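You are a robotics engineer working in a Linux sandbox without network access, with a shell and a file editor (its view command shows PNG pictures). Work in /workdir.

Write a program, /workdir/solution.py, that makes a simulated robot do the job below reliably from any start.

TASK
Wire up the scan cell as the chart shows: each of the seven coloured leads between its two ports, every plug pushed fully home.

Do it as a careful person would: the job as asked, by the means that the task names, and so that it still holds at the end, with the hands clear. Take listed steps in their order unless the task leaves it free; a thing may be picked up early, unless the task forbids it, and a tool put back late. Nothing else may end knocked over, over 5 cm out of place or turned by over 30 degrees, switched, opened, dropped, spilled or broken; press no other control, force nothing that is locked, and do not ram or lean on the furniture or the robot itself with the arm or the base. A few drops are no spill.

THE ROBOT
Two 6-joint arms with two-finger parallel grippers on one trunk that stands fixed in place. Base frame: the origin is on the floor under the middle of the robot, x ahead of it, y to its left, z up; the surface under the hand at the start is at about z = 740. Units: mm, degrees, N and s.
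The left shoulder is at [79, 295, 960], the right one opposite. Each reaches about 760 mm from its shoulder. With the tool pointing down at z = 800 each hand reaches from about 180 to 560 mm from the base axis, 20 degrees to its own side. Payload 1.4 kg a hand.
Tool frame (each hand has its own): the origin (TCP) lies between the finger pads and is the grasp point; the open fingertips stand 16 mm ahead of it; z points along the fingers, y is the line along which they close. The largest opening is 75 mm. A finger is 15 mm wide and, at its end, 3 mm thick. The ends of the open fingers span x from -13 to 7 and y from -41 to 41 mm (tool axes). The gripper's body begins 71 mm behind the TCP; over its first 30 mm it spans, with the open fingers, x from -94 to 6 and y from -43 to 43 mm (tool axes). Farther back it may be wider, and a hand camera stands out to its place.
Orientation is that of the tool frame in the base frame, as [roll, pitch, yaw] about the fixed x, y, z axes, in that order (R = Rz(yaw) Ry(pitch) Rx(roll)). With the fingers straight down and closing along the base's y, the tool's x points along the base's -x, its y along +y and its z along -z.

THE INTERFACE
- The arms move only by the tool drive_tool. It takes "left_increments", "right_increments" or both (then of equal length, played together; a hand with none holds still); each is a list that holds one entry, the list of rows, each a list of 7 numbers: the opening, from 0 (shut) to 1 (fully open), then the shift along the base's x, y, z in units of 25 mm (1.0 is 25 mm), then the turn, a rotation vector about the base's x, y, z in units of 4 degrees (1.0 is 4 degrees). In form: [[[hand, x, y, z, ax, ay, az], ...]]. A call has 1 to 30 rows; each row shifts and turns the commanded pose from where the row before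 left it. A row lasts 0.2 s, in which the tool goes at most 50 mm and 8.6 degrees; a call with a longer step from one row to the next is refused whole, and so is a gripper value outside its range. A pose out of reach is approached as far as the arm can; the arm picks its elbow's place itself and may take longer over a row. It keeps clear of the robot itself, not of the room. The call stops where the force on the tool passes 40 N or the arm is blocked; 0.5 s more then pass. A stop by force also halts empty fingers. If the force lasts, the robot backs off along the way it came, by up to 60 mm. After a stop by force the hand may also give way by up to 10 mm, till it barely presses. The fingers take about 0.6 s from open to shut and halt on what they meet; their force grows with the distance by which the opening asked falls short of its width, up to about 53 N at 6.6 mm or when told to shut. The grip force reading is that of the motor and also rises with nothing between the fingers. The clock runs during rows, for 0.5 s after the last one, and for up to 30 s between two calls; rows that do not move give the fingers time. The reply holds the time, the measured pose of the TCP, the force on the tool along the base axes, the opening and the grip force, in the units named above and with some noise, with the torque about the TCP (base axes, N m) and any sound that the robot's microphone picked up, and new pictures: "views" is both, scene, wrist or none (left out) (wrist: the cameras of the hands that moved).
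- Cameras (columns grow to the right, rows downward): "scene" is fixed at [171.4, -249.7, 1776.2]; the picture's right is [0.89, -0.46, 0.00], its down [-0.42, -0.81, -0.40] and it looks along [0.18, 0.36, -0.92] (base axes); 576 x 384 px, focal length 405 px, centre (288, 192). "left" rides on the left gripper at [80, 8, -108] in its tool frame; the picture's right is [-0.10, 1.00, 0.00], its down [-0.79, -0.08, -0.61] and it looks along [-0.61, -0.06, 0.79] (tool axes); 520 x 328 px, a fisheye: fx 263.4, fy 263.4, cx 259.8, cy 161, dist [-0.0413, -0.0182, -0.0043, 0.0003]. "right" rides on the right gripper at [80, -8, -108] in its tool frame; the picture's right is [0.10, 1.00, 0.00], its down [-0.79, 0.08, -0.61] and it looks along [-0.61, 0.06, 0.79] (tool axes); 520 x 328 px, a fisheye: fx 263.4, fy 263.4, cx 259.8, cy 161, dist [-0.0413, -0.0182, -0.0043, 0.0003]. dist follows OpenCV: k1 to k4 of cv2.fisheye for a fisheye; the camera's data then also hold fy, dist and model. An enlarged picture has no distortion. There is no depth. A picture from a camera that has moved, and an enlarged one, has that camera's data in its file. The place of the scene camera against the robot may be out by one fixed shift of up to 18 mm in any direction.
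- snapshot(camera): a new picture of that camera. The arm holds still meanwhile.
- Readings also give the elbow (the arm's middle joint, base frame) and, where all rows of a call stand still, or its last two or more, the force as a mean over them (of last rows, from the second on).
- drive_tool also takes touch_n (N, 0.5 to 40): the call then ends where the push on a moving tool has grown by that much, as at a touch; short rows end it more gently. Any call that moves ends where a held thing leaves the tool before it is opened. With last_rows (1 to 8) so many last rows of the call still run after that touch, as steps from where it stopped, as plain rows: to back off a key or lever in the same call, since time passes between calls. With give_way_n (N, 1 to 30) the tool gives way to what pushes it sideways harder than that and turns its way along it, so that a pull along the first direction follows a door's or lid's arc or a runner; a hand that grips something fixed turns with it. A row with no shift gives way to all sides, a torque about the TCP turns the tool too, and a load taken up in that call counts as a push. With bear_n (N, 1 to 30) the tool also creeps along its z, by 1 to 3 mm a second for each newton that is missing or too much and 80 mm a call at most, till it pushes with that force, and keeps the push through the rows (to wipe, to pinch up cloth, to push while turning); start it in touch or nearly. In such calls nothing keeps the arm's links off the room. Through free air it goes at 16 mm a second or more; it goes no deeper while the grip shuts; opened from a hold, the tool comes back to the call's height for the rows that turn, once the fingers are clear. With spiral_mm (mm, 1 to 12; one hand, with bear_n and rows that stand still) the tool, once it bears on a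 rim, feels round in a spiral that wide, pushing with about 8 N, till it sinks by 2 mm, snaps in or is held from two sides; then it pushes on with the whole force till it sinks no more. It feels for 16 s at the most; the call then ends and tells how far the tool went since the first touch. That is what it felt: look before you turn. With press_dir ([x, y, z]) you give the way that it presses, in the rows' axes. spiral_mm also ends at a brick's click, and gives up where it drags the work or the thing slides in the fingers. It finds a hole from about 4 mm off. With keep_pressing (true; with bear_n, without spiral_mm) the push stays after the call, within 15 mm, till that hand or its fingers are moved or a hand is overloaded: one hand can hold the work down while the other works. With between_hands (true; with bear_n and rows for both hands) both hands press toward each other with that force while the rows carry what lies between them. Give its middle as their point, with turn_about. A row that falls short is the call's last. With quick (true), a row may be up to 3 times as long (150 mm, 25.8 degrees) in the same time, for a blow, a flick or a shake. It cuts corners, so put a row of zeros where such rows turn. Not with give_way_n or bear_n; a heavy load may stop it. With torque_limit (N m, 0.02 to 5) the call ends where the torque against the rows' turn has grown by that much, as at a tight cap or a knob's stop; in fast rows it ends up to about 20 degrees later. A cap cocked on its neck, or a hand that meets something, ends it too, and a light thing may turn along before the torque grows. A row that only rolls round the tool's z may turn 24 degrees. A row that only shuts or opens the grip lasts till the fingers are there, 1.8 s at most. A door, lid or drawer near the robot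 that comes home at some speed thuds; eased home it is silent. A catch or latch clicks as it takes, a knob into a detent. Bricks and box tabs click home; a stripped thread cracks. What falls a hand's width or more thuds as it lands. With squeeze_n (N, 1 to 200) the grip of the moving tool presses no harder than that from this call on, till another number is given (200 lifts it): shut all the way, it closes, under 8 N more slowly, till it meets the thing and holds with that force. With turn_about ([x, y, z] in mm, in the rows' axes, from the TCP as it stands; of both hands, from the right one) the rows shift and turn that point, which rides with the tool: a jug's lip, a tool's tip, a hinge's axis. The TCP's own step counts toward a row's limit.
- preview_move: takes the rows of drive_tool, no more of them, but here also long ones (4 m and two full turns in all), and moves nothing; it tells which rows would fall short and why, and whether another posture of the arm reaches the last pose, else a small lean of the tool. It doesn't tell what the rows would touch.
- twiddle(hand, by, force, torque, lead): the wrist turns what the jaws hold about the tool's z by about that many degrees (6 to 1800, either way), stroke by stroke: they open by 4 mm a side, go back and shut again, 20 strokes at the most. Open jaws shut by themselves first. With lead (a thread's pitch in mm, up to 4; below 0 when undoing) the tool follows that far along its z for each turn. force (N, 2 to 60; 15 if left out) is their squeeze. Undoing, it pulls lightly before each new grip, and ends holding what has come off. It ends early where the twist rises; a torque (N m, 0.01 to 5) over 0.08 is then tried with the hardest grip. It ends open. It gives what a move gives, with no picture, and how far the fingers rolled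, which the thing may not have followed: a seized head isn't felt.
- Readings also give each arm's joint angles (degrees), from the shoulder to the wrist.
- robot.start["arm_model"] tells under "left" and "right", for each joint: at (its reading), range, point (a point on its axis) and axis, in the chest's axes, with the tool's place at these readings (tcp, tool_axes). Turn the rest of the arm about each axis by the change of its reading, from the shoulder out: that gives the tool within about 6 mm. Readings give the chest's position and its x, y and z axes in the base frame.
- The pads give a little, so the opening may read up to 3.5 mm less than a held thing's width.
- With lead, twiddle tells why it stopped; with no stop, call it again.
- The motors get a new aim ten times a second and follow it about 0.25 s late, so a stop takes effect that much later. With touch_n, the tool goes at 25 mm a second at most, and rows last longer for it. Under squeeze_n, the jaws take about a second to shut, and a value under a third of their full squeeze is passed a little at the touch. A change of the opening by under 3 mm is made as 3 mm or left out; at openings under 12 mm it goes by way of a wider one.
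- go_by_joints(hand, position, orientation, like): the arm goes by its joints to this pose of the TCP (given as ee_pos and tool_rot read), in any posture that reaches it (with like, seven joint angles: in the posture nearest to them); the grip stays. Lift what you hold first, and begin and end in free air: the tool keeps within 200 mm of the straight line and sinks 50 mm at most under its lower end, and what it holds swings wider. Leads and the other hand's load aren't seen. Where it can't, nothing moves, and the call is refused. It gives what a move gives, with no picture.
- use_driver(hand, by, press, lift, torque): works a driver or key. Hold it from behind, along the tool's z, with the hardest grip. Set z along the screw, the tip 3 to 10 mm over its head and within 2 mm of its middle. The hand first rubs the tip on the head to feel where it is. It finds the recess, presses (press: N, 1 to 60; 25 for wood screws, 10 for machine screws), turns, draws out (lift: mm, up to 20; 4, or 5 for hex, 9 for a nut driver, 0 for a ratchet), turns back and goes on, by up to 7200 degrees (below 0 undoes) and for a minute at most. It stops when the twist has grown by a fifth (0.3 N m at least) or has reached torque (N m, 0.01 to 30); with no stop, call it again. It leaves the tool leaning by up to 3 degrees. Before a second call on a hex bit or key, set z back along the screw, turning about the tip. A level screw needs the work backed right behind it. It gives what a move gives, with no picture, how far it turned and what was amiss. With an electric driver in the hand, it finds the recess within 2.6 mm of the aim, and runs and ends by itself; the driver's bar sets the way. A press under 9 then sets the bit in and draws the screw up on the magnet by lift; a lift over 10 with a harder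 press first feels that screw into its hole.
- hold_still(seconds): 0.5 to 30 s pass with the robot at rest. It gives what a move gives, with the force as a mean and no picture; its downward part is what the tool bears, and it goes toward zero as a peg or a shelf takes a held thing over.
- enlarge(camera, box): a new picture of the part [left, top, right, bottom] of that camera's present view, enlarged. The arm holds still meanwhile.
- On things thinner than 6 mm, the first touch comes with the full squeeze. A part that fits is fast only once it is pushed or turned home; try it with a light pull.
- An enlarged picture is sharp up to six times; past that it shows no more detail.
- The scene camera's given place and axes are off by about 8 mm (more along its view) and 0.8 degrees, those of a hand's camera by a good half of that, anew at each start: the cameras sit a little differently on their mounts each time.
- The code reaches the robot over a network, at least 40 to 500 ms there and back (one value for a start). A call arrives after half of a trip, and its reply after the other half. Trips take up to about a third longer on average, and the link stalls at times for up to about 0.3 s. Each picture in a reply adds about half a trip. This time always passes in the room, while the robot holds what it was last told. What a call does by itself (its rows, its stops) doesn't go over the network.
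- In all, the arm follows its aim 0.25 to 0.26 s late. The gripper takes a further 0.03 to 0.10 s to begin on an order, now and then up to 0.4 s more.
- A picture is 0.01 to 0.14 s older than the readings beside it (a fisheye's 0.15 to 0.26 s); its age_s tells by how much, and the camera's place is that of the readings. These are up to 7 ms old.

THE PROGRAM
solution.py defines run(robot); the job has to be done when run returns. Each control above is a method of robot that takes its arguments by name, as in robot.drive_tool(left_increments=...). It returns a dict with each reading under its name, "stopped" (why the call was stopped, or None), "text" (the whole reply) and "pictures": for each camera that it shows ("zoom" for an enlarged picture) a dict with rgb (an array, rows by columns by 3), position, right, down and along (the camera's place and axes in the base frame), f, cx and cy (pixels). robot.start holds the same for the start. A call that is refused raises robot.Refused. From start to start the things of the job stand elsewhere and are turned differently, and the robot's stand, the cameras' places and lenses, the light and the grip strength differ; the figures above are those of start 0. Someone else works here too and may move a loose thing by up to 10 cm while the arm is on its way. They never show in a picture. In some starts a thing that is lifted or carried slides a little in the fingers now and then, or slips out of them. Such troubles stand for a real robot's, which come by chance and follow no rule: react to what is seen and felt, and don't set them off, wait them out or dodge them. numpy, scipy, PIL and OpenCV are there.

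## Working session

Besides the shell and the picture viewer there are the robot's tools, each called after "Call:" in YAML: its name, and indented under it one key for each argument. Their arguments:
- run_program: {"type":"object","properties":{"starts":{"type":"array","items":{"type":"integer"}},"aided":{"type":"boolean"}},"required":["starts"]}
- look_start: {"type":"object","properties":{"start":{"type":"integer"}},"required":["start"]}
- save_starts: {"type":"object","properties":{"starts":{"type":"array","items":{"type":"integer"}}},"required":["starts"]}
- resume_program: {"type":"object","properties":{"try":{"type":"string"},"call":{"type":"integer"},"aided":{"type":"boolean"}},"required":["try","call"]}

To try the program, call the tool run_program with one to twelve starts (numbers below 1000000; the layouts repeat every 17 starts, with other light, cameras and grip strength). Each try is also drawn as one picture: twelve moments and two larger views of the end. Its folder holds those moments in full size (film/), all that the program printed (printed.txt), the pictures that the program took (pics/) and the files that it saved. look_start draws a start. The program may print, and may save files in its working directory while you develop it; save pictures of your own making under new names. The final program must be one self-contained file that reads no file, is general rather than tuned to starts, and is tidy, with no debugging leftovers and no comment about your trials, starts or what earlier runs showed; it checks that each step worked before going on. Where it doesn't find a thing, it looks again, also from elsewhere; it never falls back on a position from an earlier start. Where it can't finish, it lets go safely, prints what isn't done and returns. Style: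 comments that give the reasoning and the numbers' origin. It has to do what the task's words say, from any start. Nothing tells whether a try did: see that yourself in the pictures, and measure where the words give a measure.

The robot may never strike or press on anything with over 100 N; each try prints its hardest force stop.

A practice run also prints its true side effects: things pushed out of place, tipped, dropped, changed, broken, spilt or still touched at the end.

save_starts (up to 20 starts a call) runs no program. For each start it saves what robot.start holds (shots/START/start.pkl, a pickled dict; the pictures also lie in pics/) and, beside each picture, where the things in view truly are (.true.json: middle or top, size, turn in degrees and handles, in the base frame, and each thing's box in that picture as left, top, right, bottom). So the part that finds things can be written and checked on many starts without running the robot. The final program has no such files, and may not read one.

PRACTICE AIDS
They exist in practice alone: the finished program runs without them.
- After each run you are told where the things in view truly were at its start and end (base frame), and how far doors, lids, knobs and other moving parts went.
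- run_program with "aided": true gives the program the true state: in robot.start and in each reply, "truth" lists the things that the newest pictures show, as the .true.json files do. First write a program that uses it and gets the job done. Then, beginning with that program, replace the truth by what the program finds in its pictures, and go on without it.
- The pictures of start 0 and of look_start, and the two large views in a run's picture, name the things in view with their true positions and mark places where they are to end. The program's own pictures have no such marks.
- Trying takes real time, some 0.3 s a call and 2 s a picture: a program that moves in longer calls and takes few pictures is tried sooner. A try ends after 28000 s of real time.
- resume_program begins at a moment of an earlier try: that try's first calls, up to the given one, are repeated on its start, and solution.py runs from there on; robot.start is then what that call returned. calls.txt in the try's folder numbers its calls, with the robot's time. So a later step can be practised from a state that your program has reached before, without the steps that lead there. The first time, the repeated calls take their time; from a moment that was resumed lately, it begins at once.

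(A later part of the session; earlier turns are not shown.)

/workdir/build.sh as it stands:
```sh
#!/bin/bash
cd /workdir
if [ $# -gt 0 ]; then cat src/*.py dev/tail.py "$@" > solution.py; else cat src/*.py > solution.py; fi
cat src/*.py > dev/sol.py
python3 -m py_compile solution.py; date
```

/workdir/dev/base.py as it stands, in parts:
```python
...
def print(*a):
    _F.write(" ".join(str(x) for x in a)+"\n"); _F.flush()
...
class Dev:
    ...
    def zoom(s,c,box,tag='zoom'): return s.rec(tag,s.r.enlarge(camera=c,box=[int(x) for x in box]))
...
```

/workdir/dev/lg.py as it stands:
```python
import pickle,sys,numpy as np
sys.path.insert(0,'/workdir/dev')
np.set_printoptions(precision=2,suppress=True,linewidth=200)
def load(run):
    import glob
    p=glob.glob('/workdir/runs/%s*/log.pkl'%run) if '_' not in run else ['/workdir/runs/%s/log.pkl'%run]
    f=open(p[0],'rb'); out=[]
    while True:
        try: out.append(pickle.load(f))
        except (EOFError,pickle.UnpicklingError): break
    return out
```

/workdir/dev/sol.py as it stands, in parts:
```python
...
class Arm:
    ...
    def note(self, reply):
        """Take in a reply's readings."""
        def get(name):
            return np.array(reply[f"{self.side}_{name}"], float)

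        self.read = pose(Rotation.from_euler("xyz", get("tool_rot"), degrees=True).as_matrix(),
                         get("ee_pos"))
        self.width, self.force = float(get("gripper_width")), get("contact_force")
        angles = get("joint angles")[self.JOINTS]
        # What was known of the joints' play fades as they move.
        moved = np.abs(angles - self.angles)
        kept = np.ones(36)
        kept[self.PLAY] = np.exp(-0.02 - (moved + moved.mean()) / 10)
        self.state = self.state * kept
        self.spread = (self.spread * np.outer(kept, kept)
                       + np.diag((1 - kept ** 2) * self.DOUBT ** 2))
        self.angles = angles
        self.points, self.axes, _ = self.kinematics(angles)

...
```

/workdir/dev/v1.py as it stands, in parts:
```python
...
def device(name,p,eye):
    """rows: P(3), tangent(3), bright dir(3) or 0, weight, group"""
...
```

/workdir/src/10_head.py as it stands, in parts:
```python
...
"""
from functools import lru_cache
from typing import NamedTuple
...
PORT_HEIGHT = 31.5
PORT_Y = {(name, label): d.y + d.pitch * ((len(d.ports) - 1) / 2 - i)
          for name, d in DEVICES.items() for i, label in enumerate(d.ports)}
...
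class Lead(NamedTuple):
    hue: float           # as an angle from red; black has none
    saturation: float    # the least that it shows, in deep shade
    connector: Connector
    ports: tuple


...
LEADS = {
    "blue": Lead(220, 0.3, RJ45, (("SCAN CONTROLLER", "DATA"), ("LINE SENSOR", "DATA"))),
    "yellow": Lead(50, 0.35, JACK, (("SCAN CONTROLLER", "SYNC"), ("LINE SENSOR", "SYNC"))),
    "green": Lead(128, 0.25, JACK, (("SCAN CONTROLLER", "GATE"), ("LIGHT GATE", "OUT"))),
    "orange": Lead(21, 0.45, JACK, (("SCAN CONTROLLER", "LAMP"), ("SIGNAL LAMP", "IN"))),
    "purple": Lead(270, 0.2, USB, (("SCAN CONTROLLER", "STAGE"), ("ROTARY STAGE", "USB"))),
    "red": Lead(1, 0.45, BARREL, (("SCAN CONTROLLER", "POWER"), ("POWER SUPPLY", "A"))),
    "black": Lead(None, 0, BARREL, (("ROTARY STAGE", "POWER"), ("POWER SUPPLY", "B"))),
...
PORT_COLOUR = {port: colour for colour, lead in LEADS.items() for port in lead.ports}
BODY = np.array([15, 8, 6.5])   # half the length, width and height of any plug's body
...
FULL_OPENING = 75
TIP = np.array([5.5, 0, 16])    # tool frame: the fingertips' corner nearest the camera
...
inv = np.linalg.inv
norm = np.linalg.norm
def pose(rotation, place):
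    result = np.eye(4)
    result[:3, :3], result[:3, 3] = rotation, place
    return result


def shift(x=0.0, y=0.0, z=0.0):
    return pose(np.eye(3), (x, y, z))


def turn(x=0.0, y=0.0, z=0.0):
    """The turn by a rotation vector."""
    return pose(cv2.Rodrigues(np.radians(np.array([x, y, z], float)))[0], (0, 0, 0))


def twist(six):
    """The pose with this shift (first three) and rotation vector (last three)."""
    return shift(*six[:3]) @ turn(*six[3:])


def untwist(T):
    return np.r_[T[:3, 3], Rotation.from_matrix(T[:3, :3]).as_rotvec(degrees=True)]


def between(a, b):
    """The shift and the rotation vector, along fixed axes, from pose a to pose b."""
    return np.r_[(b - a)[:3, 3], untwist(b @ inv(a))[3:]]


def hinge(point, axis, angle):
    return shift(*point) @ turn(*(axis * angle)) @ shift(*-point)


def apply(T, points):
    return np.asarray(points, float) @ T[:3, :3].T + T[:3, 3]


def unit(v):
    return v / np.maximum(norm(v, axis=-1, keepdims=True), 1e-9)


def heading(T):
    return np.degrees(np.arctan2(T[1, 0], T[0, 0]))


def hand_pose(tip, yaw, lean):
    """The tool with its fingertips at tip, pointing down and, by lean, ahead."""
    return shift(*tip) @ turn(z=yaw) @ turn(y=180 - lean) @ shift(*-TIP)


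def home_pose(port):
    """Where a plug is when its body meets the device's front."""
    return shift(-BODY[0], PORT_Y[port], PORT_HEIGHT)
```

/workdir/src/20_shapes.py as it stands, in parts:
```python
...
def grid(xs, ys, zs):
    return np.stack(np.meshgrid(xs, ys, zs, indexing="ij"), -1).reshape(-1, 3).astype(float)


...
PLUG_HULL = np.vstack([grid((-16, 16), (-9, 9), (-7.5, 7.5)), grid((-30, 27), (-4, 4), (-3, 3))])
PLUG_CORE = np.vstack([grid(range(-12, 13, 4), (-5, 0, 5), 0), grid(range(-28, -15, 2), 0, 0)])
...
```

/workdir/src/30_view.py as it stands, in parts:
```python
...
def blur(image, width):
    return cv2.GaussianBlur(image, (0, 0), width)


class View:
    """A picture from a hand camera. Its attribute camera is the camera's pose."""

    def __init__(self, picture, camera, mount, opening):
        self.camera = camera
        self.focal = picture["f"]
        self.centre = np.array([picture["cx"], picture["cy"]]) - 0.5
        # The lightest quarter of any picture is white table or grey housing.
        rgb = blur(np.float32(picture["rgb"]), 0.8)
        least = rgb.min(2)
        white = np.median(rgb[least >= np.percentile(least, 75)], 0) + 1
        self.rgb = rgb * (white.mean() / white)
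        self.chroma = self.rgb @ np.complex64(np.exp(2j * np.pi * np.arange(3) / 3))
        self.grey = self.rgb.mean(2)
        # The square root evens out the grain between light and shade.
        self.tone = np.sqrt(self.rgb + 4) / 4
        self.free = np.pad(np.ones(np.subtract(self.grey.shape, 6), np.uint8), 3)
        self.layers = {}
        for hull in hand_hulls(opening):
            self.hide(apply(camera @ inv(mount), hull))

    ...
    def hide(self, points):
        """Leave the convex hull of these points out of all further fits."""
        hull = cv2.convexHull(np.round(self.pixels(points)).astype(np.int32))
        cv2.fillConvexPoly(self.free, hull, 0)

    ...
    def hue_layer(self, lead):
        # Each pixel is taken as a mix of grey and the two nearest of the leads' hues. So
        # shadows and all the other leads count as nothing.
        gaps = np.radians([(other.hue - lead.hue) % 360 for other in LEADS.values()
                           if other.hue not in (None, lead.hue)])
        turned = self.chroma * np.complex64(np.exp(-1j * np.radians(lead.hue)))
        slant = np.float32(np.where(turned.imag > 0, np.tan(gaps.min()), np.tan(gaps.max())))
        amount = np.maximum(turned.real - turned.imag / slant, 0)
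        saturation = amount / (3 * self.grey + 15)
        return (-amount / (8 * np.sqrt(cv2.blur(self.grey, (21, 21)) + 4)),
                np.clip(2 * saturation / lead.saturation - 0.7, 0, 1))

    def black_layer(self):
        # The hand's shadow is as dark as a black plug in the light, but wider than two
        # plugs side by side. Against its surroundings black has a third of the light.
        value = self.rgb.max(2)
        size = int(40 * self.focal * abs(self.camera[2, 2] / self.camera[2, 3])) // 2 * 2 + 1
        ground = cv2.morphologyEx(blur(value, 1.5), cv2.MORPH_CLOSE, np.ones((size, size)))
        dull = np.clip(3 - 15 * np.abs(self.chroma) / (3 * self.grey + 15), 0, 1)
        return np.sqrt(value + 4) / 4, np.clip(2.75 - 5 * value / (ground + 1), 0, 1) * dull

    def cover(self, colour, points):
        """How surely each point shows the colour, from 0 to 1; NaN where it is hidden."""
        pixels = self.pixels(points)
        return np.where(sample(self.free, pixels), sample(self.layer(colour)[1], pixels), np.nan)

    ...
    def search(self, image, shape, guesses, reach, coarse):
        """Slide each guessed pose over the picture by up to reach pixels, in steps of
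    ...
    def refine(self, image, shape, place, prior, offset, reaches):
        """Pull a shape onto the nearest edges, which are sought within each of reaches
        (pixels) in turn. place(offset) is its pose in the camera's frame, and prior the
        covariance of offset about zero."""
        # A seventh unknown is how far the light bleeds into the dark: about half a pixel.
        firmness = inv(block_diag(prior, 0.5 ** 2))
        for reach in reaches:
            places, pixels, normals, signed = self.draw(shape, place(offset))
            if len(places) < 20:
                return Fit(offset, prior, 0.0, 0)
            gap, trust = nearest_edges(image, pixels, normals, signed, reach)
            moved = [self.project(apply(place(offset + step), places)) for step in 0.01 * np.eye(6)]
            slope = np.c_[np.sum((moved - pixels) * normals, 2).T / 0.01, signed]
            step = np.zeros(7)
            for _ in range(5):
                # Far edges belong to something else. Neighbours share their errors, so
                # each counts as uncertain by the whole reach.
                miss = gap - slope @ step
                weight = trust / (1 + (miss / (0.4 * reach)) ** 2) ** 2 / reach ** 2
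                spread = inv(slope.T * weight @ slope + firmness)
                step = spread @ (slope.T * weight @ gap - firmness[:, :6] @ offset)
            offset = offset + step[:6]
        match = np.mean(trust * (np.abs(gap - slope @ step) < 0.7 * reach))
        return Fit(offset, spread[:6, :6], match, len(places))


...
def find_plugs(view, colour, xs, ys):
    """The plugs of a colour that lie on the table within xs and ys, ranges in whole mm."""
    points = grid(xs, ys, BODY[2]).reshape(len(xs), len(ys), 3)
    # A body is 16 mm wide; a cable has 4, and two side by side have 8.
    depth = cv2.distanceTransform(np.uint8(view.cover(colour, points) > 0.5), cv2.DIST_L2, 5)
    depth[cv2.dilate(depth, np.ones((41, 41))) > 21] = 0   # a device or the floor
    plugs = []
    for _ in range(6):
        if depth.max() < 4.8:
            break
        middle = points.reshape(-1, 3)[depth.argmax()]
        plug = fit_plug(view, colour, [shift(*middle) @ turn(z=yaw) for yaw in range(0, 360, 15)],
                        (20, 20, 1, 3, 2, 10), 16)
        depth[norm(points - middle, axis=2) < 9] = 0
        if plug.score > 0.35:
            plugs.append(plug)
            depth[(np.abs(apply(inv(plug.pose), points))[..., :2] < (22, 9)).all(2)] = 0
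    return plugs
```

View /workdir/tmp/a.png

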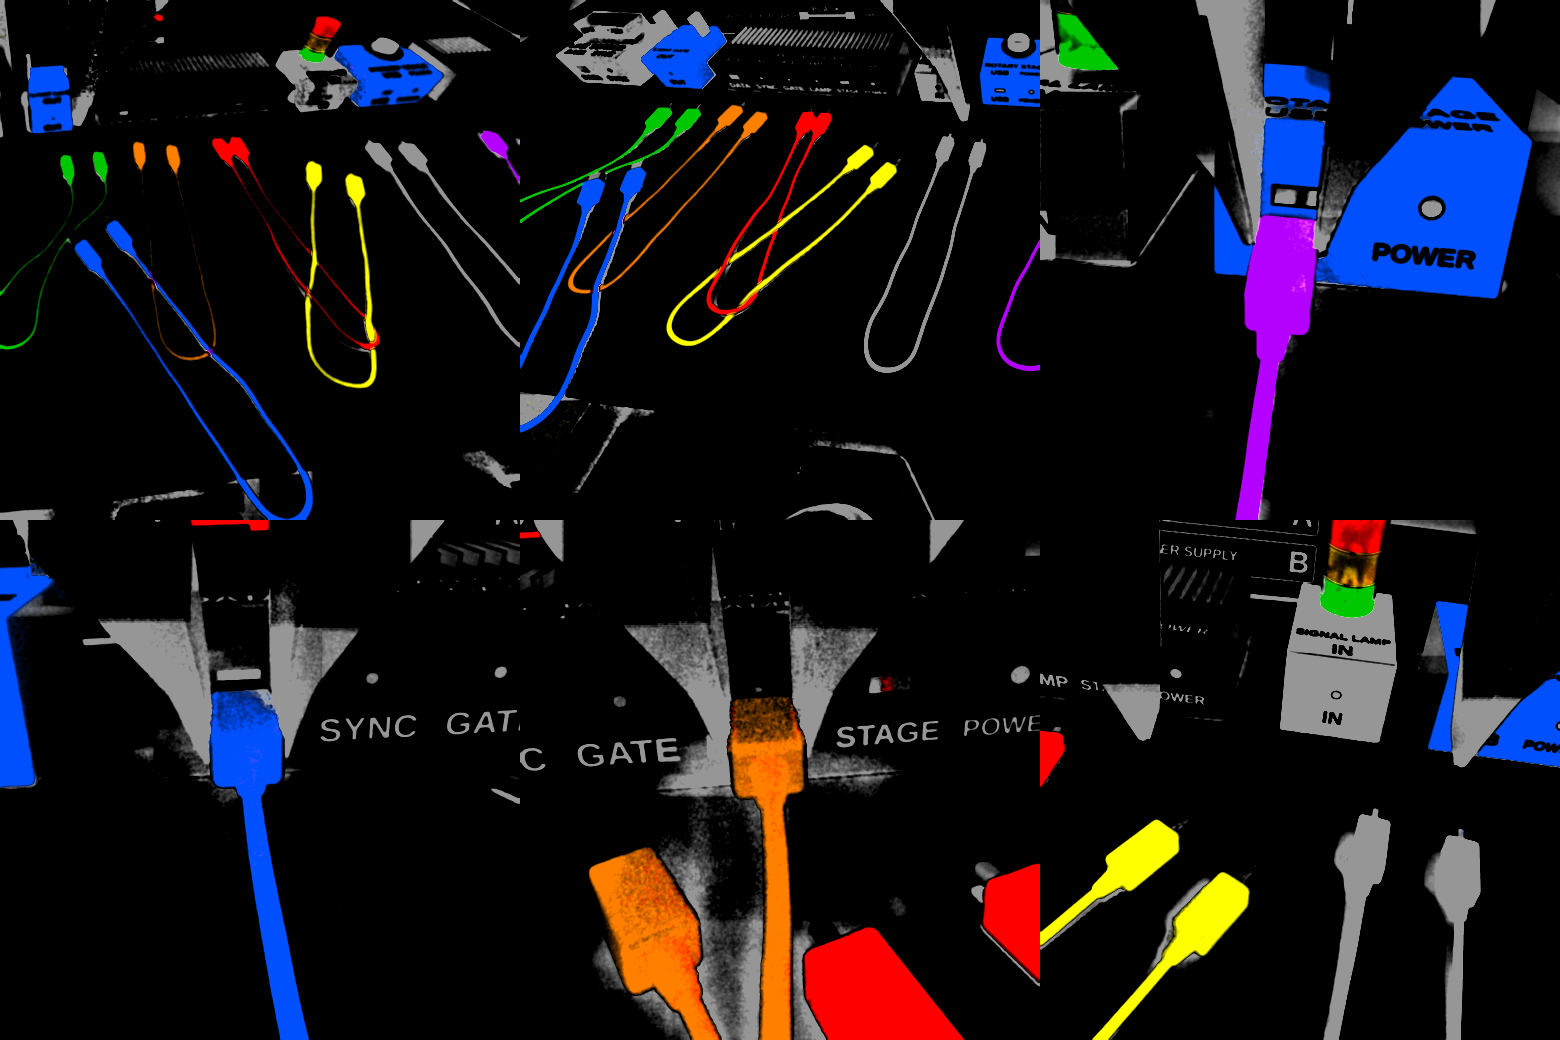

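```bash
cd /workdir && python3 - <<'E'
s=open('src/10_head.py').read()
for a,b in (("220, 0.3","220, 0.22"),("50, 0.35","50, 0.3"),("128, 0.25","128, 0.16"),("21, 0.45","20, 0.28"),("270, 0.2","270, 0.14"),("Lead(1, 0.45","Lead(1, 0.28")):
    s=s.replace(a,b)
s=s.replace("# the least that it shows, in deep shade","# the least that it shows, in deep shade or a blurred picture")
open('src/10_head.py','w').write(s)
s=open('src/30_view.py').read()
s=s.replace('''        saturation = amount / (3 * self.grey + 15)
        return (-amount / (8 * np.sqrt(cv2.blur(self.grey, (21, 21)) + 4)),
                np.clip(2 * saturation / lead.saturation - 0.7, 0, 1))
''','''        return (-amount / (8 * np.sqrt(cv2.blur(self.grey, (21, 21)) + 4)),
                ramp(self.saturation / lead.saturation, 0.35, 0.85)
                * ramp(amount / (np.abs(self.chroma) + 0.1), 0.4, 0.6))
''')
s=s.replace('''        dull = np.clip(3 - 15 * np.abs(self.chroma) / (3 * self.grey + 15), 0, 1)
        return np.sqrt(value + 4) / 4, np.clip(2.75 - 5 * value / (ground + 1), 0, 1) * dull
''','''        return (np.sqrt(value + 4) / 4,
                ramp(value / (ground + 1), 0.5, 0.3) * ramp(self.saturation, 0.18, 0.1))
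''')
s=s.replace('''        # The square root evens''','''        self.saturation = np.abs(self.chroma) / (3 * self.grey + 15)
        # The square root evens''')
s=s.replace('''class View:''','''def ramp(value, zero, one):
    return np.clip((value - zero) / (one - zero), 0, 1)


class View:''')
s=s.replace("        depth[norm(points - middle, axis=2) < 9] = 0\n        if plug.score > 0.35:\n            plugs.append(plug)\n            depth[(np.abs(apply(inv(plug.pose), points))[..., :2] < (22, 9)).all(2)] = 0\n",
"""        left = depth > 0
        done = norm(points[left] - middle, axis=1) < 9
        if plug.score > 0.35:
            plugs.append(plug)
            done |= (np.abs(apply(inv(plug.pose), points[left]))[:, :2] < (26, 12)).all(1)
        depth[left] *= ~done
""")
open('src/30_view.py','w').write(s)
E
cat > src/40_arm.py <<'E'

# --------------------------------------------------------------------- arms

class Arm:
    """One arm with its camera, and a Kalman filter for the errors of its readings."""

    JOINTS = [0, 1, 3, 4, 5, 6]   # the third of the seven readings is a dummy
    # Parts of the filter's state, and how far off each may be at first.
    STAND, ZERO, SAG, HAND, MOUNT, PLAY = (slice(i, i + 6) for i in range(0, 36, 6))
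    DOUBT = np.array([30, 100, 3, 0.2, 0.2, 1.5,        # the cell against the robot
                      2, 2, 2, 2, 2, 2,                 # the joints' zeros
                      0.1, 1, 1, 1, 1, 0.5,             # their sag under the hand's weight
                      2, 2, 2, 0.3, 0.3, 0.3,           # the fingers against the wrist
                      4, 4, 4, 0.5, 0.5, 0.5,           # the camera against the fingers
                      0.2, 0.15, 0.15, 0.3, 0.3, 0.3])  # the joints' play
    # N m per radian, from pushing on a device. The wrist is very soft.
    STIFFNESS = np.array([350, 400, 300, 12, 12, 10])
    # The row is first sought straight ahead, at the far end of the arms' reach.
    BASE = shift(-560, 0, -740)

    def __init__(self, robot, side):
        self.robot, self.side = robot, side
        self.sign = 1 if side == "left" else -1
        self.model = {key: np.array(value, float)
                      for key, value in robot.start["arm_model"][side].items()}
        self.chest = pose(np.transpose(robot.start["chest axes"]), robot.start["chest position"])
        # Keep off the joints' ends, and off the stretched elbow, where fine moves go astray.
        self.limits = self.model["range"][self.JOINTS] + (4, -4)
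        self.limits[2, 0] = 42
        self.state, self.spread = np.zeros(36), np.diag(self.DOUBT ** 2)
        self.angles = np.array(robot.start[side + "_joint angles"])[self.JOINTS]
        self.note(robot.start)
        self.nominal_mount = inv(self.read) @ self.given_camera(robot.start["pictures"][side])
        # aim is where the readings are to go; command adds the strain of a push to it.
        self.aim = self.command = self.read
        self.opening, self.push = FULL_OPENING, 0.0

    @staticmethod
    def given_camera(picture):
        axes = np.c_[picture["right"], picture["down"], picture["along"]]
        return pose(Rotation.from_matrix(axes).as_matrix(), picture["position"])

    def kinematics(self, angles):
        """The joints' points and axes and the tool's pose, in the base frame."""
        T, points, axes = self.chest, [], []
        for i, angle in zip(self.JOINTS, angles):
            point, axis = self.model["point"][i], self.model["axis"][i]
            points.append(apply(T, point))
            axes.append(T[:3, :3] @ axis)
            T = T @ hinge(point, axis, angle - self.model["at"][i])
        tool = T @ pose(self.model["tool_axes"].T, self.model["tcp"])
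        return np.array(points), np.array(axes), tool

    def note(self, reply):
        """Take in a reply's readings."""
        def get(name):
            return np.array(reply[f"{self.side}_{name}"], float)

        self.read = pose(Rotation.from_euler("xyz", get("tool_rot"), degrees=True).as_matrix(),
                         get("ee_pos"))
        self.width, self.force = float(get("gripper_width")), get("contact_force")
        self.text = reply["text"]
        angles = get("joint angles")[self.JOINTS]
        # What was known of the joints' play fades as they move.
        moved = np.abs(angles - self.angles)
        kept = np.ones(36)
        kept[self.PLAY] = np.exp(-0.02 - (moved + moved.mean()) / 10)
        self.state = self.state * kept
        self.spread = (self.spread * np.outer(kept, kept)
                       + np.diag((1 - kept ** 2) * self.DOUBT ** 2))
        self.angles = angles
        self.points, self.axes, _ = self.kinematics(angles)

    def bent(self, T, angles):
        """What becomes of the tool's pose T when the joints turn on by these angles."""
        for i in reversed(range(6)):
            T = hinge(self.points[i], self.axes[i], angles[i]) @ T
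        return T

    def joint_errors(self, state, points, axes, tool):
        lever = np.cross(apply(tool, (0, 0, -110)) - points, (0, 0, -1))   # of the hand's weight
        load = np.sum(axes * lever, 1) / (300, 300, 300, 100, 100, 100)
        return state[self.ZERO] + state[self.SAG] * load + state[self.PLAY]

    def tool(self, state=None):
        """Where the tool truly is."""
        state = self.state if state is None else state
        T = self.bent(self.read, self.joint_errors(state, self.points, self.axes, self.read))
        return twist(state[self.STAND]) @ self.BASE @ T @ twist(state[self.HAND])

    def tip(self):
        return apply(self.tool(), TIP)

    def mount(self, state=None):
        return self.nominal_mount @ twist((self.state if state is None else state)[self.MOUNT])

    def camera(self, state=None):
        return self.tool(state) @ self.mount(state)

    def solve(self, goal):
        """The reading with which the tool is at goal, or as near as it gets, and whether
        it gets there."""
        goal = (inv(twist(self.state[self.STAND]) @ self.BASE) @ goal
                @ inv(twist(self.state[self.HAND])))
        angles = np.array([0.0, 40, 90, 20, 90, 0])   # elbow up, hand down
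        for _ in range(14):
            points, axes, tool = self.kinematics(angles)
            miss = between(tool, goal) * (1, 1, 1, 3, 3, 3)   # a degree counts as 3 mm
            if norm(miss) < 0.1:
                break
            slope = np.c_[np.radians(np.cross(axes, tool[:3, 3] - points)), 3 * axes]
            step = np.linalg.solve(slope @ slope.T + 0.02 * np.eye(6), slope @ miss)
            angles = np.clip(angles + step * min(1, 35 / np.abs(step).max()), *self.limits.T)
        errors = self.joint_errors(self.state, points, axes, tool)
        return self.kinematics(angles - errors)[2] @ inv(tool) @ goal, norm(miss) < 1

    def reaches(self, *goals):
        return all(self.solve(goal)[1] for goal in goals)

    # ---- looking

    def look(self, box):
        """A picture, enlarged from box."""
        picture = self.robot.enlarge(camera=self.side, box=list(box))["pictures"]["zoom"]
        self.read = self.given_camera(picture) @ inv(self.nominal_mount)   # the arm creeps
        return View(picture, self.camera(), self.mount(), self.width)

    def learn(self, view, image, shape, camera, guesses, reach):
        """Correct the state by a fixed shape in a picture; camera(state) is the camera's
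        pose in that shape's frame. Tells whether the shape was found."""
        expected = camera(self.state)
        slope = np.array([untwist(inv(expected) @ camera(self.state + step)) / 0.01
                          for step in 0.01 * np.eye(36)]).T
        prior = slope @ self.spread @ slope.T + np.diag([0.2, 0.2, 0.2, 0.05, 0.05, 0.05]) ** 2

        def place(offset):
            return inv(expected @ twist(offset))

        draws = np.random.default_rng(0).multivariate_normal(np.zeros(6), prior, guesses)
        found = view.search(image, shape, [place(x) for x in [np.zeros(6), *draws]], reach, 2)
        fit = max((view.refine(image, shape, place, prior, untwist(inv(T @ expected)),
                               (6, 4, 3, 2, 2, 1.5))
                   for T in [inv(expected), *found[:1 + guesses // 20]]), key=lambda f: f.match)
        if fit.match < 0.4 or fit.seen < 80:
            return False
        gain = self.spread @ slope.T @ inv(prior)
        self.state = self.state + gain @ fit.offset
        self.spread = self.spread - gain @ (prior - fit.spread) @ gain.T
        self.spread = (self.spread + self.spread.T) / 2
        view.camera = self.camera()
        return True

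    def sight_row(self, view, guesses=0, reach=25):
        """Take a bearing on the devices. In red, both blue and black ones are dark."""
        return self.learn(view, view.tone[..., 0].copy(), row_shape, self.camera, guesses, reach)

    def sight_fingers(self):
        """Find out how the camera sits, from the fully open fingers."""
        view = self.look((150, 100, 370, 220))
        view.free[3:-3, 3:-3] = 1
        return self.learn(view, view.tone.mean(2), open_fingers_shape, self.mount, 40, 60)

    # ---- moving

    def send(self, stages, step, rest):
        """Go through stages of aim and push, by up to step mm a row, and then rest for some
        rows. Tells whether nothing stopped the arm."""
        rows = []
        for aim, push in stages:
            way = between(self.aim, aim)
            count = int(max(norm(way[:3]) / step, norm(way[3:]) / 7)
                        + abs(push - self.push) / 6) + 1
            for part in np.arange(1, count + 1) / count:
                command = self.strained(moved(self.aim, way * part),
                                        self.push + (push - self.push) * part)
                rows.append(between(self.command, command) / (25, 25, 25, 4, 4, 4))
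                self.command = command
            self.aim, self.push = aim, push
        rows = [[self.opening / FULL_OPENING, *map(float, row)]
                for row in rows + [np.zeros(6)] * rest]
        for first in range(0, len(rows), 30):
            reply = self.robot.drive_tool(**{self.side + "_increments": [rows[first:first + 30]]})
            self.note(reply)
            if reply["stopped"] or "out of reach" in reply["text"]:
                self.aim = self.command = self.read   # as the robot has it now
                self.push = 0.0
                return False
        return True

    def strained(self, aim, push):
        """The command with which the tool stays at aim while it pushes straight at the
        devices: each joint is sent on by as much as it will give way. Just commanding a
        place beyond would tilt the hand by 14 degrees at 25 N and jam the plug."""
        levers = np.cross(apply(aim, TIP) - self.points, (0.001, 0, 0))
        return self.bent(aim, np.degrees(push * np.sum(self.axes * levers, 1) / self.STIFFNESS))

    def move(self, *goals, step=35, rest=1):
        """Take the tool through these poses."""
        return self.send([(self.solve(goal)[0], 0.0) for goal in goals], step, rest)

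    def nudge(self, *goals, gain=1.0, step=8, rest=1):
        """Go to near poses by the way from where the tool is, not from where it was sent:
        friction leaves it up to 3 mm off its command."""
        tool = self.tool()
        return self.send([(moved(self.aim, gain * between(tool, goal)), 0.0) for goal in goals],
                         step, rest)

    def grip(self, opening):
        self.opening = opening
        self.send([], 1, 2)

E
python3 - <<'E'
s=open('/workdir/src/10_head.py').read()
s=s.replace('''def hinge(point, axis, angle):
    return shift(*point) @ turn(*(axis * angle)) @ shift(*-point)
''','''def moved(T, way):
    """The inverse of between: the pose that lies this way from T."""
    return pose((turn(*way[3:]) @ T)[:3, :3], T[:3, 3] + way[:3])


def hinge(point, axis, angle):
    rotation = cv2.Rodrigues(axis * np.radians(angle))[0]
    return pose(rotation, point - rotation @ point)
''')
s=s.replace("from functools import lru_cache","from collections import Counter\nfrom functools import lru_cache")
open('/workdir/src/10_head.py','w').write(s)
s=open('/workdir/src/40_arm.py').read()
s=s.replace("        moved = np.abs(angles - self.angles)","        travel = np.abs(angles - self.angles)").replace("(moved + moved.mean())","(travel + travel.mean())")
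open('/workdir/src/40_arm.py','w').write(s)
s=open('/workdir/src/30_view.py').read()
s=s.replace("moved = [self.project","varied = [self.project").replace("(moved - pixels)","(varied - pixels)")
open('/workdir/src/30_view.py','w').write(s)
E
cat > src/50_job.py <<'E'

# ------------------------------------------------------------------ the job

CLOSE_UP = (160, 20, 360, 220)   # the part of a hand's picture round its fingertips
SPARE_OPENING = 26               # 5 mm to spare on each side of a plug
LEAN = 30                        # at much more, the camera's bracket meets the table
FLEX = 0.33                      # mm by which the readings run ahead for each newton of push


def grasp(plug, lean=LEAN, reverse=0):
    """The tool's pose for taking a lying plug: the fingertips 3 mm over the table, and so
    far back on the body that they stay 6 mm short of the device when it is home."""
    flat = shift(*plug[:2, 3]) @ turn(z=heading(plug) + reverse)
    return flat @ hand_pose((-5, 0, 3), 0, lean)


class Job:
    def __init__(self, robot):
        self.arms = [Arm(robot, "left"), Arm(robot, "right")]
        self.seated = set()      # ports whose plug is home
        self.loose = []          # plugs on the table, as last seen
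        self.views = []          # the last pictures of the whole table
        self.setbacks = Counter()
        self.held = None         # pose of the plug in the working hand, in its tool frame

    def open_ports(self, colour):
        return [port for port in LEADS[colour].ports if port not in self.seated]

    # ---- looking

    def calibrate(self, arm):
        """Find the camera's mount over bare table, then the row of devices."""
        for steps, sight in ((((-250, 230, 100, 5), (-230, 330, 80, 5), (-250, 120, 80, 5)),
                              arm.sight_fingers),
                             (((-150, 170, 130, 20), (-180, 60, 150, 20), (-170, 280, 150, 20)),
                              lambda: (arm.sight_row(arm.look((60, 20, 460, 240)), 150, 70)
                                       and arm.sight_row(arm.look(CLOSE_UP))))):
            before = arm.state, arm.spread
            for x, y, z, lean in steps:
                arm.move(hand_pose((x, y * arm.sign, z), 0, lean), rest=3)
                if sight():
                    break
                arm.state, arm.spread = before
            else:
                return False
        arm.opening = SPARE_OPENING
        self.park(arm)
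        return True

    def park(self, arm, x=-285, y=265):
        """Go up to where the camera overlooks the table and the other arm has room."""
        rise = shift(z=max(0, 80 - arm.tip()[2])) @ arm.tool()
        for _ in range(3):
            if arm.move(rise, hand_pose((x, y * arm.sign - 40, 300), 0, 14), step=45, rest=2):
                break
            rise = shift(z=20) @ arm.tool()

    def sight(self, arm, view, *plugs):
        """Take a bearing on the devices, past the plugs that stand in front of them."""
        free = view.free.copy()
        for plug in [*map(home_pose, self.seated), *plugs]:
            view.hide(apply(plug, PLUG_HULL))
        found = arm.sight_row(view)
        view.free = free
        return found

    def survey(self):
        """Look at the whole table from both sides."""
        self.views = []
        for arm in self.arms:
            for inner, outer in ((-190, 30), (-30, 150)):
                left, right = sorted((260 + inner * arm.sign, 260 + outer * arm.sign))
                view = arm.look((left, 0, right, 180))
                self.sight(arm, view)
                self.views.append(view)
        for port in list(self.seated):
            if self.occupied(PORT_COLOUR[port], apply(home_pose(port), PLUG_CORE)[None]).mean() < 0.3:
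                self.seated.remove(port)
        self.loose = []
        for colour in LEADS:
            count = len(self.open_ports(colour))
            if count:
                self.loose += self.find_loose(colour)[:count]

    def find_loose(self, colour):
        """The loose plugs of a colour, the likeliest first."""
        found = []
        for view in self.views:
            free = view.free.copy()
            for port in self.seated.intersection(LEADS[colour].ports):
                view.hide(apply(home_pose(port), PLUG_HULL))
            found += find_plugs(view, colour, range(-335, -2), range(-600, 540))
            view.free = free
        # What one camera takes for a plug has to have the plug's colour in the other, too.
        found = [plug._replace(score=plug.score * self.occupied(
            colour, apply(plug.pose, PLUG_CORE)[None]).mean()) for plug in found]
        plugs = []
        for plug in sorted(found, key=lambda plug: -plug.score):
            if plug.score > 0.3 and all(norm((plug.pose - other.pose)[:2, 3]) > 13
                                        for other in plugs):
                plugs.append(plug)
        return plugs

    def occupied(self, colour, points, *more_views):
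        """From 0 to 1, whether a lead is at each point: all cameras that see it show so."""
        covers = [view.cover(colour, points) for view in [*self.views, *more_views]]
        return np.nan_to_num(np.fmin.reduce(covers))

    def clutter(self, points, *more_views):
        return np.max([self.occupied(colour, points, *more_views) for colour in LEADS], 0)

    # ---- planning

    def choose(self):
        """The plug to take next, and its port."""
        options = []
        for plug in self.loose:
            ports = sorted(self.open_ports(plug.colour), key=PORT_Y.get)
            mates = [other for other in self.loose
                     if other.colour == plug.colour and other is not plug]
            cost = 3 * self.setbacks[plug.colour]
            if len(ports) == 1:
                port, cost = ports[0], cost - 6   # finish a lead before others cover it
            elif mates:
                # The left plug goes to the left port, and neither passes over the other:
                # else the cable would be left with a loop, which it hasn't the length for.
                mate_y = mates[0].pose[1, 3]
                is_left = bool(plug.pose[1, 3] > mate_y)
                port = ports[is_left]
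                cost += 8 * ramp((PORT_Y[port] - mate_y) * (1 if is_left else -1), 40, 0)
                cost -= 5 * (abs(plug.pose[1, 3] - mate_y) > 100)   # it is on its way already
            else:
                port = min(ports, key=lambda port: abs(PORT_Y[port] - plug.pose[1, 3]))
                cost += 10
            # A plugged-in cable arches over whatever lies in front of its port.
            for other in self.loose:
                if other.colour != plug.colour:
                    x, y = other.pose[:2, 3]
                    cost += sum(ramp(abs(PORT_Y[p] - y), 45, 20) for p in ports) * (1 + (x > -80))
            options.append((cost, plug, port))
        return min(options, key=lambda option: option[0])[1:]

    def can_take(self, arm, tool):
        return apply(tool, (100, 0, -100))[0] < -50 and arm.reaches(tool, shift(z=50) @ tool)

    def can_insert(self, arm, port):
        return arm.reaches(shift(3, 0, PORT_HEIGHT - BODY[2]) @ grasp(home_pose(port)))

    def staging_place(self, arm, plug, held, port):
        """Where to lay a plug down so that an arm that reaches its port can take it."""
        takers = [other for other in self.arms if self.can_insert(other, port)]
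        spots = grid(range(-190, -70, 20), range(-440, 380, 20), BODY[2])
        near = spots[:, None] + grid(range(-30, 31, 4), range(-24, 25, 4), (-4, 4, 12, 20))
        costs = (self.clutter(near).sum(1) + 0.15 * norm(spots - plug.pose[:3, 3], axis=1)
                 + 0.1 * np.abs(spots[:, 1] - PORT_Y[port]))
        for other in self.seated.intersection(LEADS[plug.colour].ports):
            costs += 5 * np.maximum(norm(spots - home_pose(other)[:3, 3], axis=1) - 300, 0)
        # The arms reach about 120 mm past the middle, so skip the rest unchecked.
        middle = arm.state[1]
        costs += 1e3 * (arm.sign * (middle - spots[:, 1]) > 170)
        costs += 1e3 * np.min([other.sign * (middle - spots[:, 1]) > 120 for other in takers], 0)
        for spot in spots[np.argsort(costs)[:40]]:
            place = shift(*spot)
            # Once let go, the cable may turn the plug and draw it back a little.
            if self.can_take(arm, place @ inv(held)) and any(
                    other.reaches(grasp(place @ shift(y=-20 * other.sign) @ turn(z=25 * other.sign)))
                    for other in takers):
                return place
        # The wrist can't turn it all the way at once: turn it as far as it goes.
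        for yaw in np.sign(heading(plug.pose)) * np.arange(20, abs(heading(plug.pose)), 20):
            for spot in spots[np.argsort(costs)[:8]]:
                place = shift(*spot) @ turn(z=yaw)
                if self.can_take(arm, place @ inv(held)):
                    return place
        return None

    # ---- handling

    def way_in(self, plug, tool, view):
        """Where, in the frame of the fingertips' goal, the fingers come down clear of other
        cables and plugs. From there they slide to the plug and push those aside."""
        frame = shift(*apply(tool, TIP)[:2]) @ turn(z=heading(tool) + 180)
        options = []
        for x, y, _ in grid((0, -12, -24, -36), (0, -14, 14, -28, 28), 0):
            above = grid(np.arange(-5, 16, 2) + x, np.arange(-14, 15, 2) + y, range(17, 38, 3))
            beside = grid(np.arange(-3, 14, 2) + x, (-16, -14, -12, 12, 14, 16), (6, 9, 12))
            cost = self.clutter(apply(frame, np.vstack([above, beside]))[None], view).sum()
            options.append((cost + 0.2 * abs(x) + 0.5 * abs(y), x, y))
        _, x, y = min(options)
        return frame[:3, :3] @ (x, 0, 0), frame[:3, :3] @ (0, y, 0)

    def pick(self, arm, plug, lean, reverse):
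        """Take a plug from the table and draw it out from under whatever lies on it."""
        tool = grasp(plug.pose, lean, reverse)
        back = unit(tool[:3, 0] * (1, 1, 0))
        arm.opening = SPARE_OPENING
        if not arm.move(shift(*10 * back + (0, 0, 90)) @ tool,
                        shift(*10 * back + (0, 0, 45)) @ tool, step=45, rest=2):
            return False
        view = arm.look((160, 0, 360, 200))
        self.sight(arm, view)
        plug = fit_plug(view, plug.colour,
                        [plug.pose @ turn(z=yaw) for yaw in (0, -12, 12, 180)],
                        (10, 10, 1.5, 4, 2, 10), 12)
        if plug.score < 0.4 or abs(heading(inv(tool) @ grasp(plug.pose, lean, reverse))) > 30:
            return False
        tool = grasp(plug.pose, lean, reverse)
        behind, aside = self.way_in(plug, tool, view)
        arm.nudge(shift(*behind + aside + (0, 0, 40)) @ tool,
                  shift(*behind + aside + (0, 0, 14)) @ tool, rest=0)
        if not arm.nudge(shift(*behind + (0, 0, 14)) @ tool, shift(*behind) @ tool, tool, step=6):
            return False
        arm.grip(0)
        if not 11 < arm.width < 18:
            arm.grip(SPARE_OPENING)
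            return False
        # Shutting centres the plug between the pads and squares it to them.
        place, rotation = np.split(untwist(inv(arm.tool()) @ plug.pose), 2)
        squared = inv(tool) @ turn(z=heading(plug.pose))
        self.held = pose(squared[:3, :3], place * (1, 0, 1))
        tool = arm.tool()
        return arm.nudge(shift(*25 * back + (0, 0, 6)) @ tool,
                         shift(*35 * back + (0, 0, 65)) @ tool, step=15, rest=0)

    def put_down(self, arm, place):
        tool = place @ inv(self.held)
        arm.move(shift(z=70) @ tool, shift(z=15) @ tool, step=25, rest=0)
        arm.nudge(shift(z=1.5) @ tool)
        arm.grip(SPARE_OPENING)

    def check_held(self, arm, colour):
        """Look at the plug in the hand and at the devices. Gives the plug's pose."""
        view = arm.look(CLOSE_UP)
        expected = arm.tool() @ self.held
        plug = fit_plug(view, colour, [expected], (1.5, 1, 1.5, 1, 2, 1))
        if plug.score < 0.75:   # it may have slid or tipped in the fingers
            plug = max(plug, fit_plug(view, colour,
                                      [expected @ turn(y=pitch) for pitch in (0, -10, 10, -20, 20)],
                                      (6, 1, 3, 1, 6, 1), 12), key=lambda plug: plug.score)
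        if plug.score < 0.35:
            return None
        self.held = inv(arm.tool()) @ plug.pose
        self.sight(arm, view, plug.pose)
        return arm.tool() @ self.held

    def line_up(self, arm, colour, touch):
        """Bring the nose in front of its port; at the pose touch it would just enter."""
        for gap in (7, 4, 3, 3, 2.5, 2.5, 2, 2, None):
            plug = self.check_held(arm, colour) if arm.width > 10 else None
            if plug is None:
                return False
            miss = untwist(inv(touch) @ plug)
            aside = norm(apply(inv(touch) @ plug, (27, 0, 0))[1:])
            if gap is None or (miss[0] > -6 and aside < 0.7 and norm(miss[3:]) < 2):
                return True
            arm.nudge(touch @ shift(-gap) @ inv(self.held), gain=0.9, rest=2)

    def press(self, arm, touch, home):
        """Slide the plug in and push it home. Tells whether it snapped in."""
        arm.nudge(touch @ shift(3) @ inv(self.held), step=2, rest=0)
        aim = shift(home[0, 3] - touch[0, 3] - 3) @ arm.aim
        for force in (21, 28):
            arm.send([(aim, 8)], 2, 1)
            depth = (arm.tool() @ self.held - touch)[0, 3] - FLEX * arm.push
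            log("   depth", depth, arm.force)
            if "snap" not in arm.text and depth > 1:
                # Held for long, a firm push would count as a blocked arm.
                arm.send([(aim, force), (aim, force), (aim, 4)], 2, 0)
            snapped = "snap" in arm.text
            if snapped or depth <= 1:
                break
        arm.send([(aim, 0)], 2, 0)
        return snapped

    def insert(self, arm, colour, port):
        home = home_pose(port)
        touch = home @ shift(-LEADS[colour].connector.nose)
        tool = touch @ inv(self.held)
        if not arm.move(shift(-35, 0, 45) @ tool, shift(-25) @ tool, shift(-13) @ tool,
                        step=25, rest=2):
            return False
        # The camera looks along the plug, so height is what it judges least well.
        for rise in (0, -1.3, 1.3, -2.6, 2.6):
            if not self.line_up(arm, colour, shift(z=rise) @ touch):
                return False
            if self.press(arm, shift(z=rise) @ touch, shift(z=rise) @ home):
                self.seated.add(port)
                log("   SEATED", untwist(inv(home) @ (self.check_held(arm, colour) if 1 else home)))
                arm.grip(SPARE_OPENING)
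                arm.nudge(shift(-8, 0, 45) @ arm.tool(), step=15, rest=0)
                return True
            log("   MISSED", untwist(inv(touch) @ self.check_held(arm, colour)))
            arm.nudge(touch @ shift(-14) @ inv(self.held), touch @ shift(-7) @ inv(self.held), rest=2)
        return False

    def advance(self, plug, port):
        """Plug a plug in, or else lay it where that can be done. Tells whether it worked."""
        arms = sorted(self.arms, key=lambda arm: -arm.sign * (PORT_Y[port] - arm.state[1]))
        for arm in arms:
            if self.can_insert(arm, port) and self.can_take(arm, grasp(plug.pose)):
                log("DIRECT", arm.side)
                done = self.pick(arm, plug, LEAN, 0) and self.insert(arm, plug.colour, port)
                return self.withdraw(arm, done)
        for lean, reverse in ((LEAN, 0), (10, 0), (LEAN, 180), (10, 180)):
            tool = grasp(plug.pose, lean, reverse)
            for arm in arms:
                if self.can_take(arm, tool):
                    place = self.staging_place(arm, plug, inv(tool) @ plug.pose, port)
                    if place is not None:
                        log("RELAY", arm.side, lean, reverse, untwist(place))
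                        done = self.pick(arm, plug, lean, reverse)
                        if done:
                            self.put_down(arm, place)
                        return self.withdraw(arm, done)
        return False

    def withdraw(self, arm, done):
        """Lay down whatever the hand still holds, and park it."""
        if arm.opening == 0 and arm.width > 10:
            plug = arm.tool() @ self.held
            self.put_down(arm, shift(min(plug[0, 3], -100), plug[1, 3], BODY[2])
                          @ turn(z=heading(plug)))
        arm.opening = SPARE_OPENING
        self.park(arm)
        return done

    def work(self):
        if not all(self.calibrate(arm) for arm in self.arms):
            return
        for _ in range(ROUNDS):
            self.survey()
            if len(self.seated) == len(PORT_Y) or not self.loose:
                return
            plug, port = self.choose()
            log("CHOSE", plug.colour, untwist(plug.pose), port)
            if not self.advance(plug, port):
                log("FAILED")
                self.setbacks[plug.colour] += 1


ROUNDS = 26


def run(robot):
    job = Job(robot)
    job.work()
    for port in PORT_Y:
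        if port not in job.seated:
            print("Not done: no", PORT_COLOUR[port], "plug in", *port)
E
cat > dev/tail.py <<'E'

# ======== dev tail
import pickle as _pk, time as _time, traceback as _tb
cv2.setNumThreads(1)
_F=open('out.txt','w'); _N=[0]
def log(*a):
    with np.printoptions(precision=1,suppress=True,linewidth=200,floatmode='fixed'):
        _F.write('%d '%_N[0]+' '.join('%.2f'%x if isinstance(x,(float,np.floating)) else str(x) for x in a)+'\n'); _F.flush()
_LF=open('log.pkl','wb')
def _small(r):
    r=dict(r); r['pictures']={k:{kk:vv for kk,vv in v.items() if kk!='rgb'} for k,v in (r.get('pictures') or {}).items()}; return r
class _Rec:
    def __init__(s,r): s._r=r; s.start=r.start; s.Refused=r.Refused; _pk.dump(('start',{},_small(r.start)),_LF)
    def __getattr__(s,n):
        def f(**kw):
            r=getattr(s._r,n)(**kw); _N[0]+=1; _pk.dump((n,kw,_small(r)),_LF); _LF.flush()
            ex=[l for l in r['text'].split('\n') if not l.startswith(('left_','right_','left j','right j','chest','time_s','taken','stops so far')) and 'times; it' not in l]
            if ex: log('   !',' | '.join(ex)[:230])
            return r
        return f
_refine=View.refine
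def _r(self,*a):
    f=_refine(self,*a); self.fits=getattr(self,'fits',[])+[f]; return f
View.refine=_r
_learn=Arm.learn
def _l(self,view,image,shape,*a):
    t0=self.tool(); m0=self.mount(); view.fits=[]; ok=_learn(self,view,image,shape,*a); f=max(view.fits,key=lambda f:f.match)
    if shape is row_shape: log('     row',self.side,ok,f.match,f.seen,'tip moved',self.tip()-apply(t0,TIP),untwist(self.tool()@inv(t0))[3:])
    else: log('   fingers',self.side,ok,f.match,f.seen,self.state[self.MOUNT])
    _pk.dump(('cal',view.n,dict(side=self.side,camera=view.camera,mount=self.mount(),width=self.width,ok=ok,row=shape is row_shape,angles=self.angles,read=self.read,tool=self.tool(),state=self.state,fit=tuple(f))),_LF)
    return ok
Arm.learn=_l
_look=Arm.look
def _lk(self,box):
    v=_look(self,box); v.n=_N[0]
    _pk.dump(('look',_N[0],dict(side=self.side,camera=v.camera,mount=self.mount(),width=self.width)),_LF); return v
Arm.look=_lk
_fp=fit_plug
def fit_plug(view,colour,guesses,doubt,*a):
    p=_fp(view,colour,guesses,doubt,*a)
    _pk.dump(('plug',view.n,dict(colour=colour,guesses=guesses if len(guesses)<20 else guesses[:1],doubt=doubt,a=a,T=p.pose,match=p.score,camera=view.camera)),_LF)
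    if len(guesses)<20: log('     plug',colour,p.score,untwist(p.pose),'vs guess',untwist(inv(guesses[0])@p.pose))
    return p
def _wrap(name,after):
    old=getattr(Job,name)
    def new(self,*a,**k):
        r=old(self,*a,**k); after(self,r,*a,**k); return r
    setattr(Job,name,new)
def _sv(j,r,*a):
    log('SURVEY',len(j.seated),' '.join('%s(%.0f,%.0f,%.0f;%.0f)'%(p.colour[:3],*p.pose[:2,3],heading(p.pose),10*p.score) for p in j.loose))
    _pk.dump(('note',_N[0],dict(seated=set(j.seated),loose=[tuple(p) for p in j.loose],views=[v.n for v in j.views],states=[a.state for a in j.arms])),_LF)
_wrap('survey',_sv)
_wrap('way_in',lambda j,r,*a: log('   way_in',*r))
_wrap('pick',lambda j,r,arm,*a: log('   pick',r,arm.width))
_run=run
def run(robot):
    try: _run(_Rec(robot))
    except Exception: log(_tb.format_exc()); print('CRASH')
    log('cpu',_time.process_time())
E
cat > dev/none.py <<'E'
E
python3 - <<'E'
s=open('/workdir/dev/lg.py').read()
s=s.replace("    return out\n","""    import os,cv2
    files=sorted(glob.glob(os.path.dirname(p[0])+'/pics/*zoom.png'),key=lambda f:int(os.path.basename(f).split('_')[0])); k=0
    class Lazy(dict):
        def __missing__(s,key):
            if key!='rgb': raise KeyError(key)
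            return cv2.imread(s['file'])[...,::-1].copy()
    for r in out:
        if r[0]=='enlarge':
            if k<len(files): r[2]['pictures']['zoom']=Lazy(r[2]['pictures']['zoom'],file=files[k])
            k+=1
    return out
""")
open('/workdir/dev/lg.py','w').write(s)
E
bash build.sh dev/none.py
```

```text
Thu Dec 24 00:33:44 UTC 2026
```

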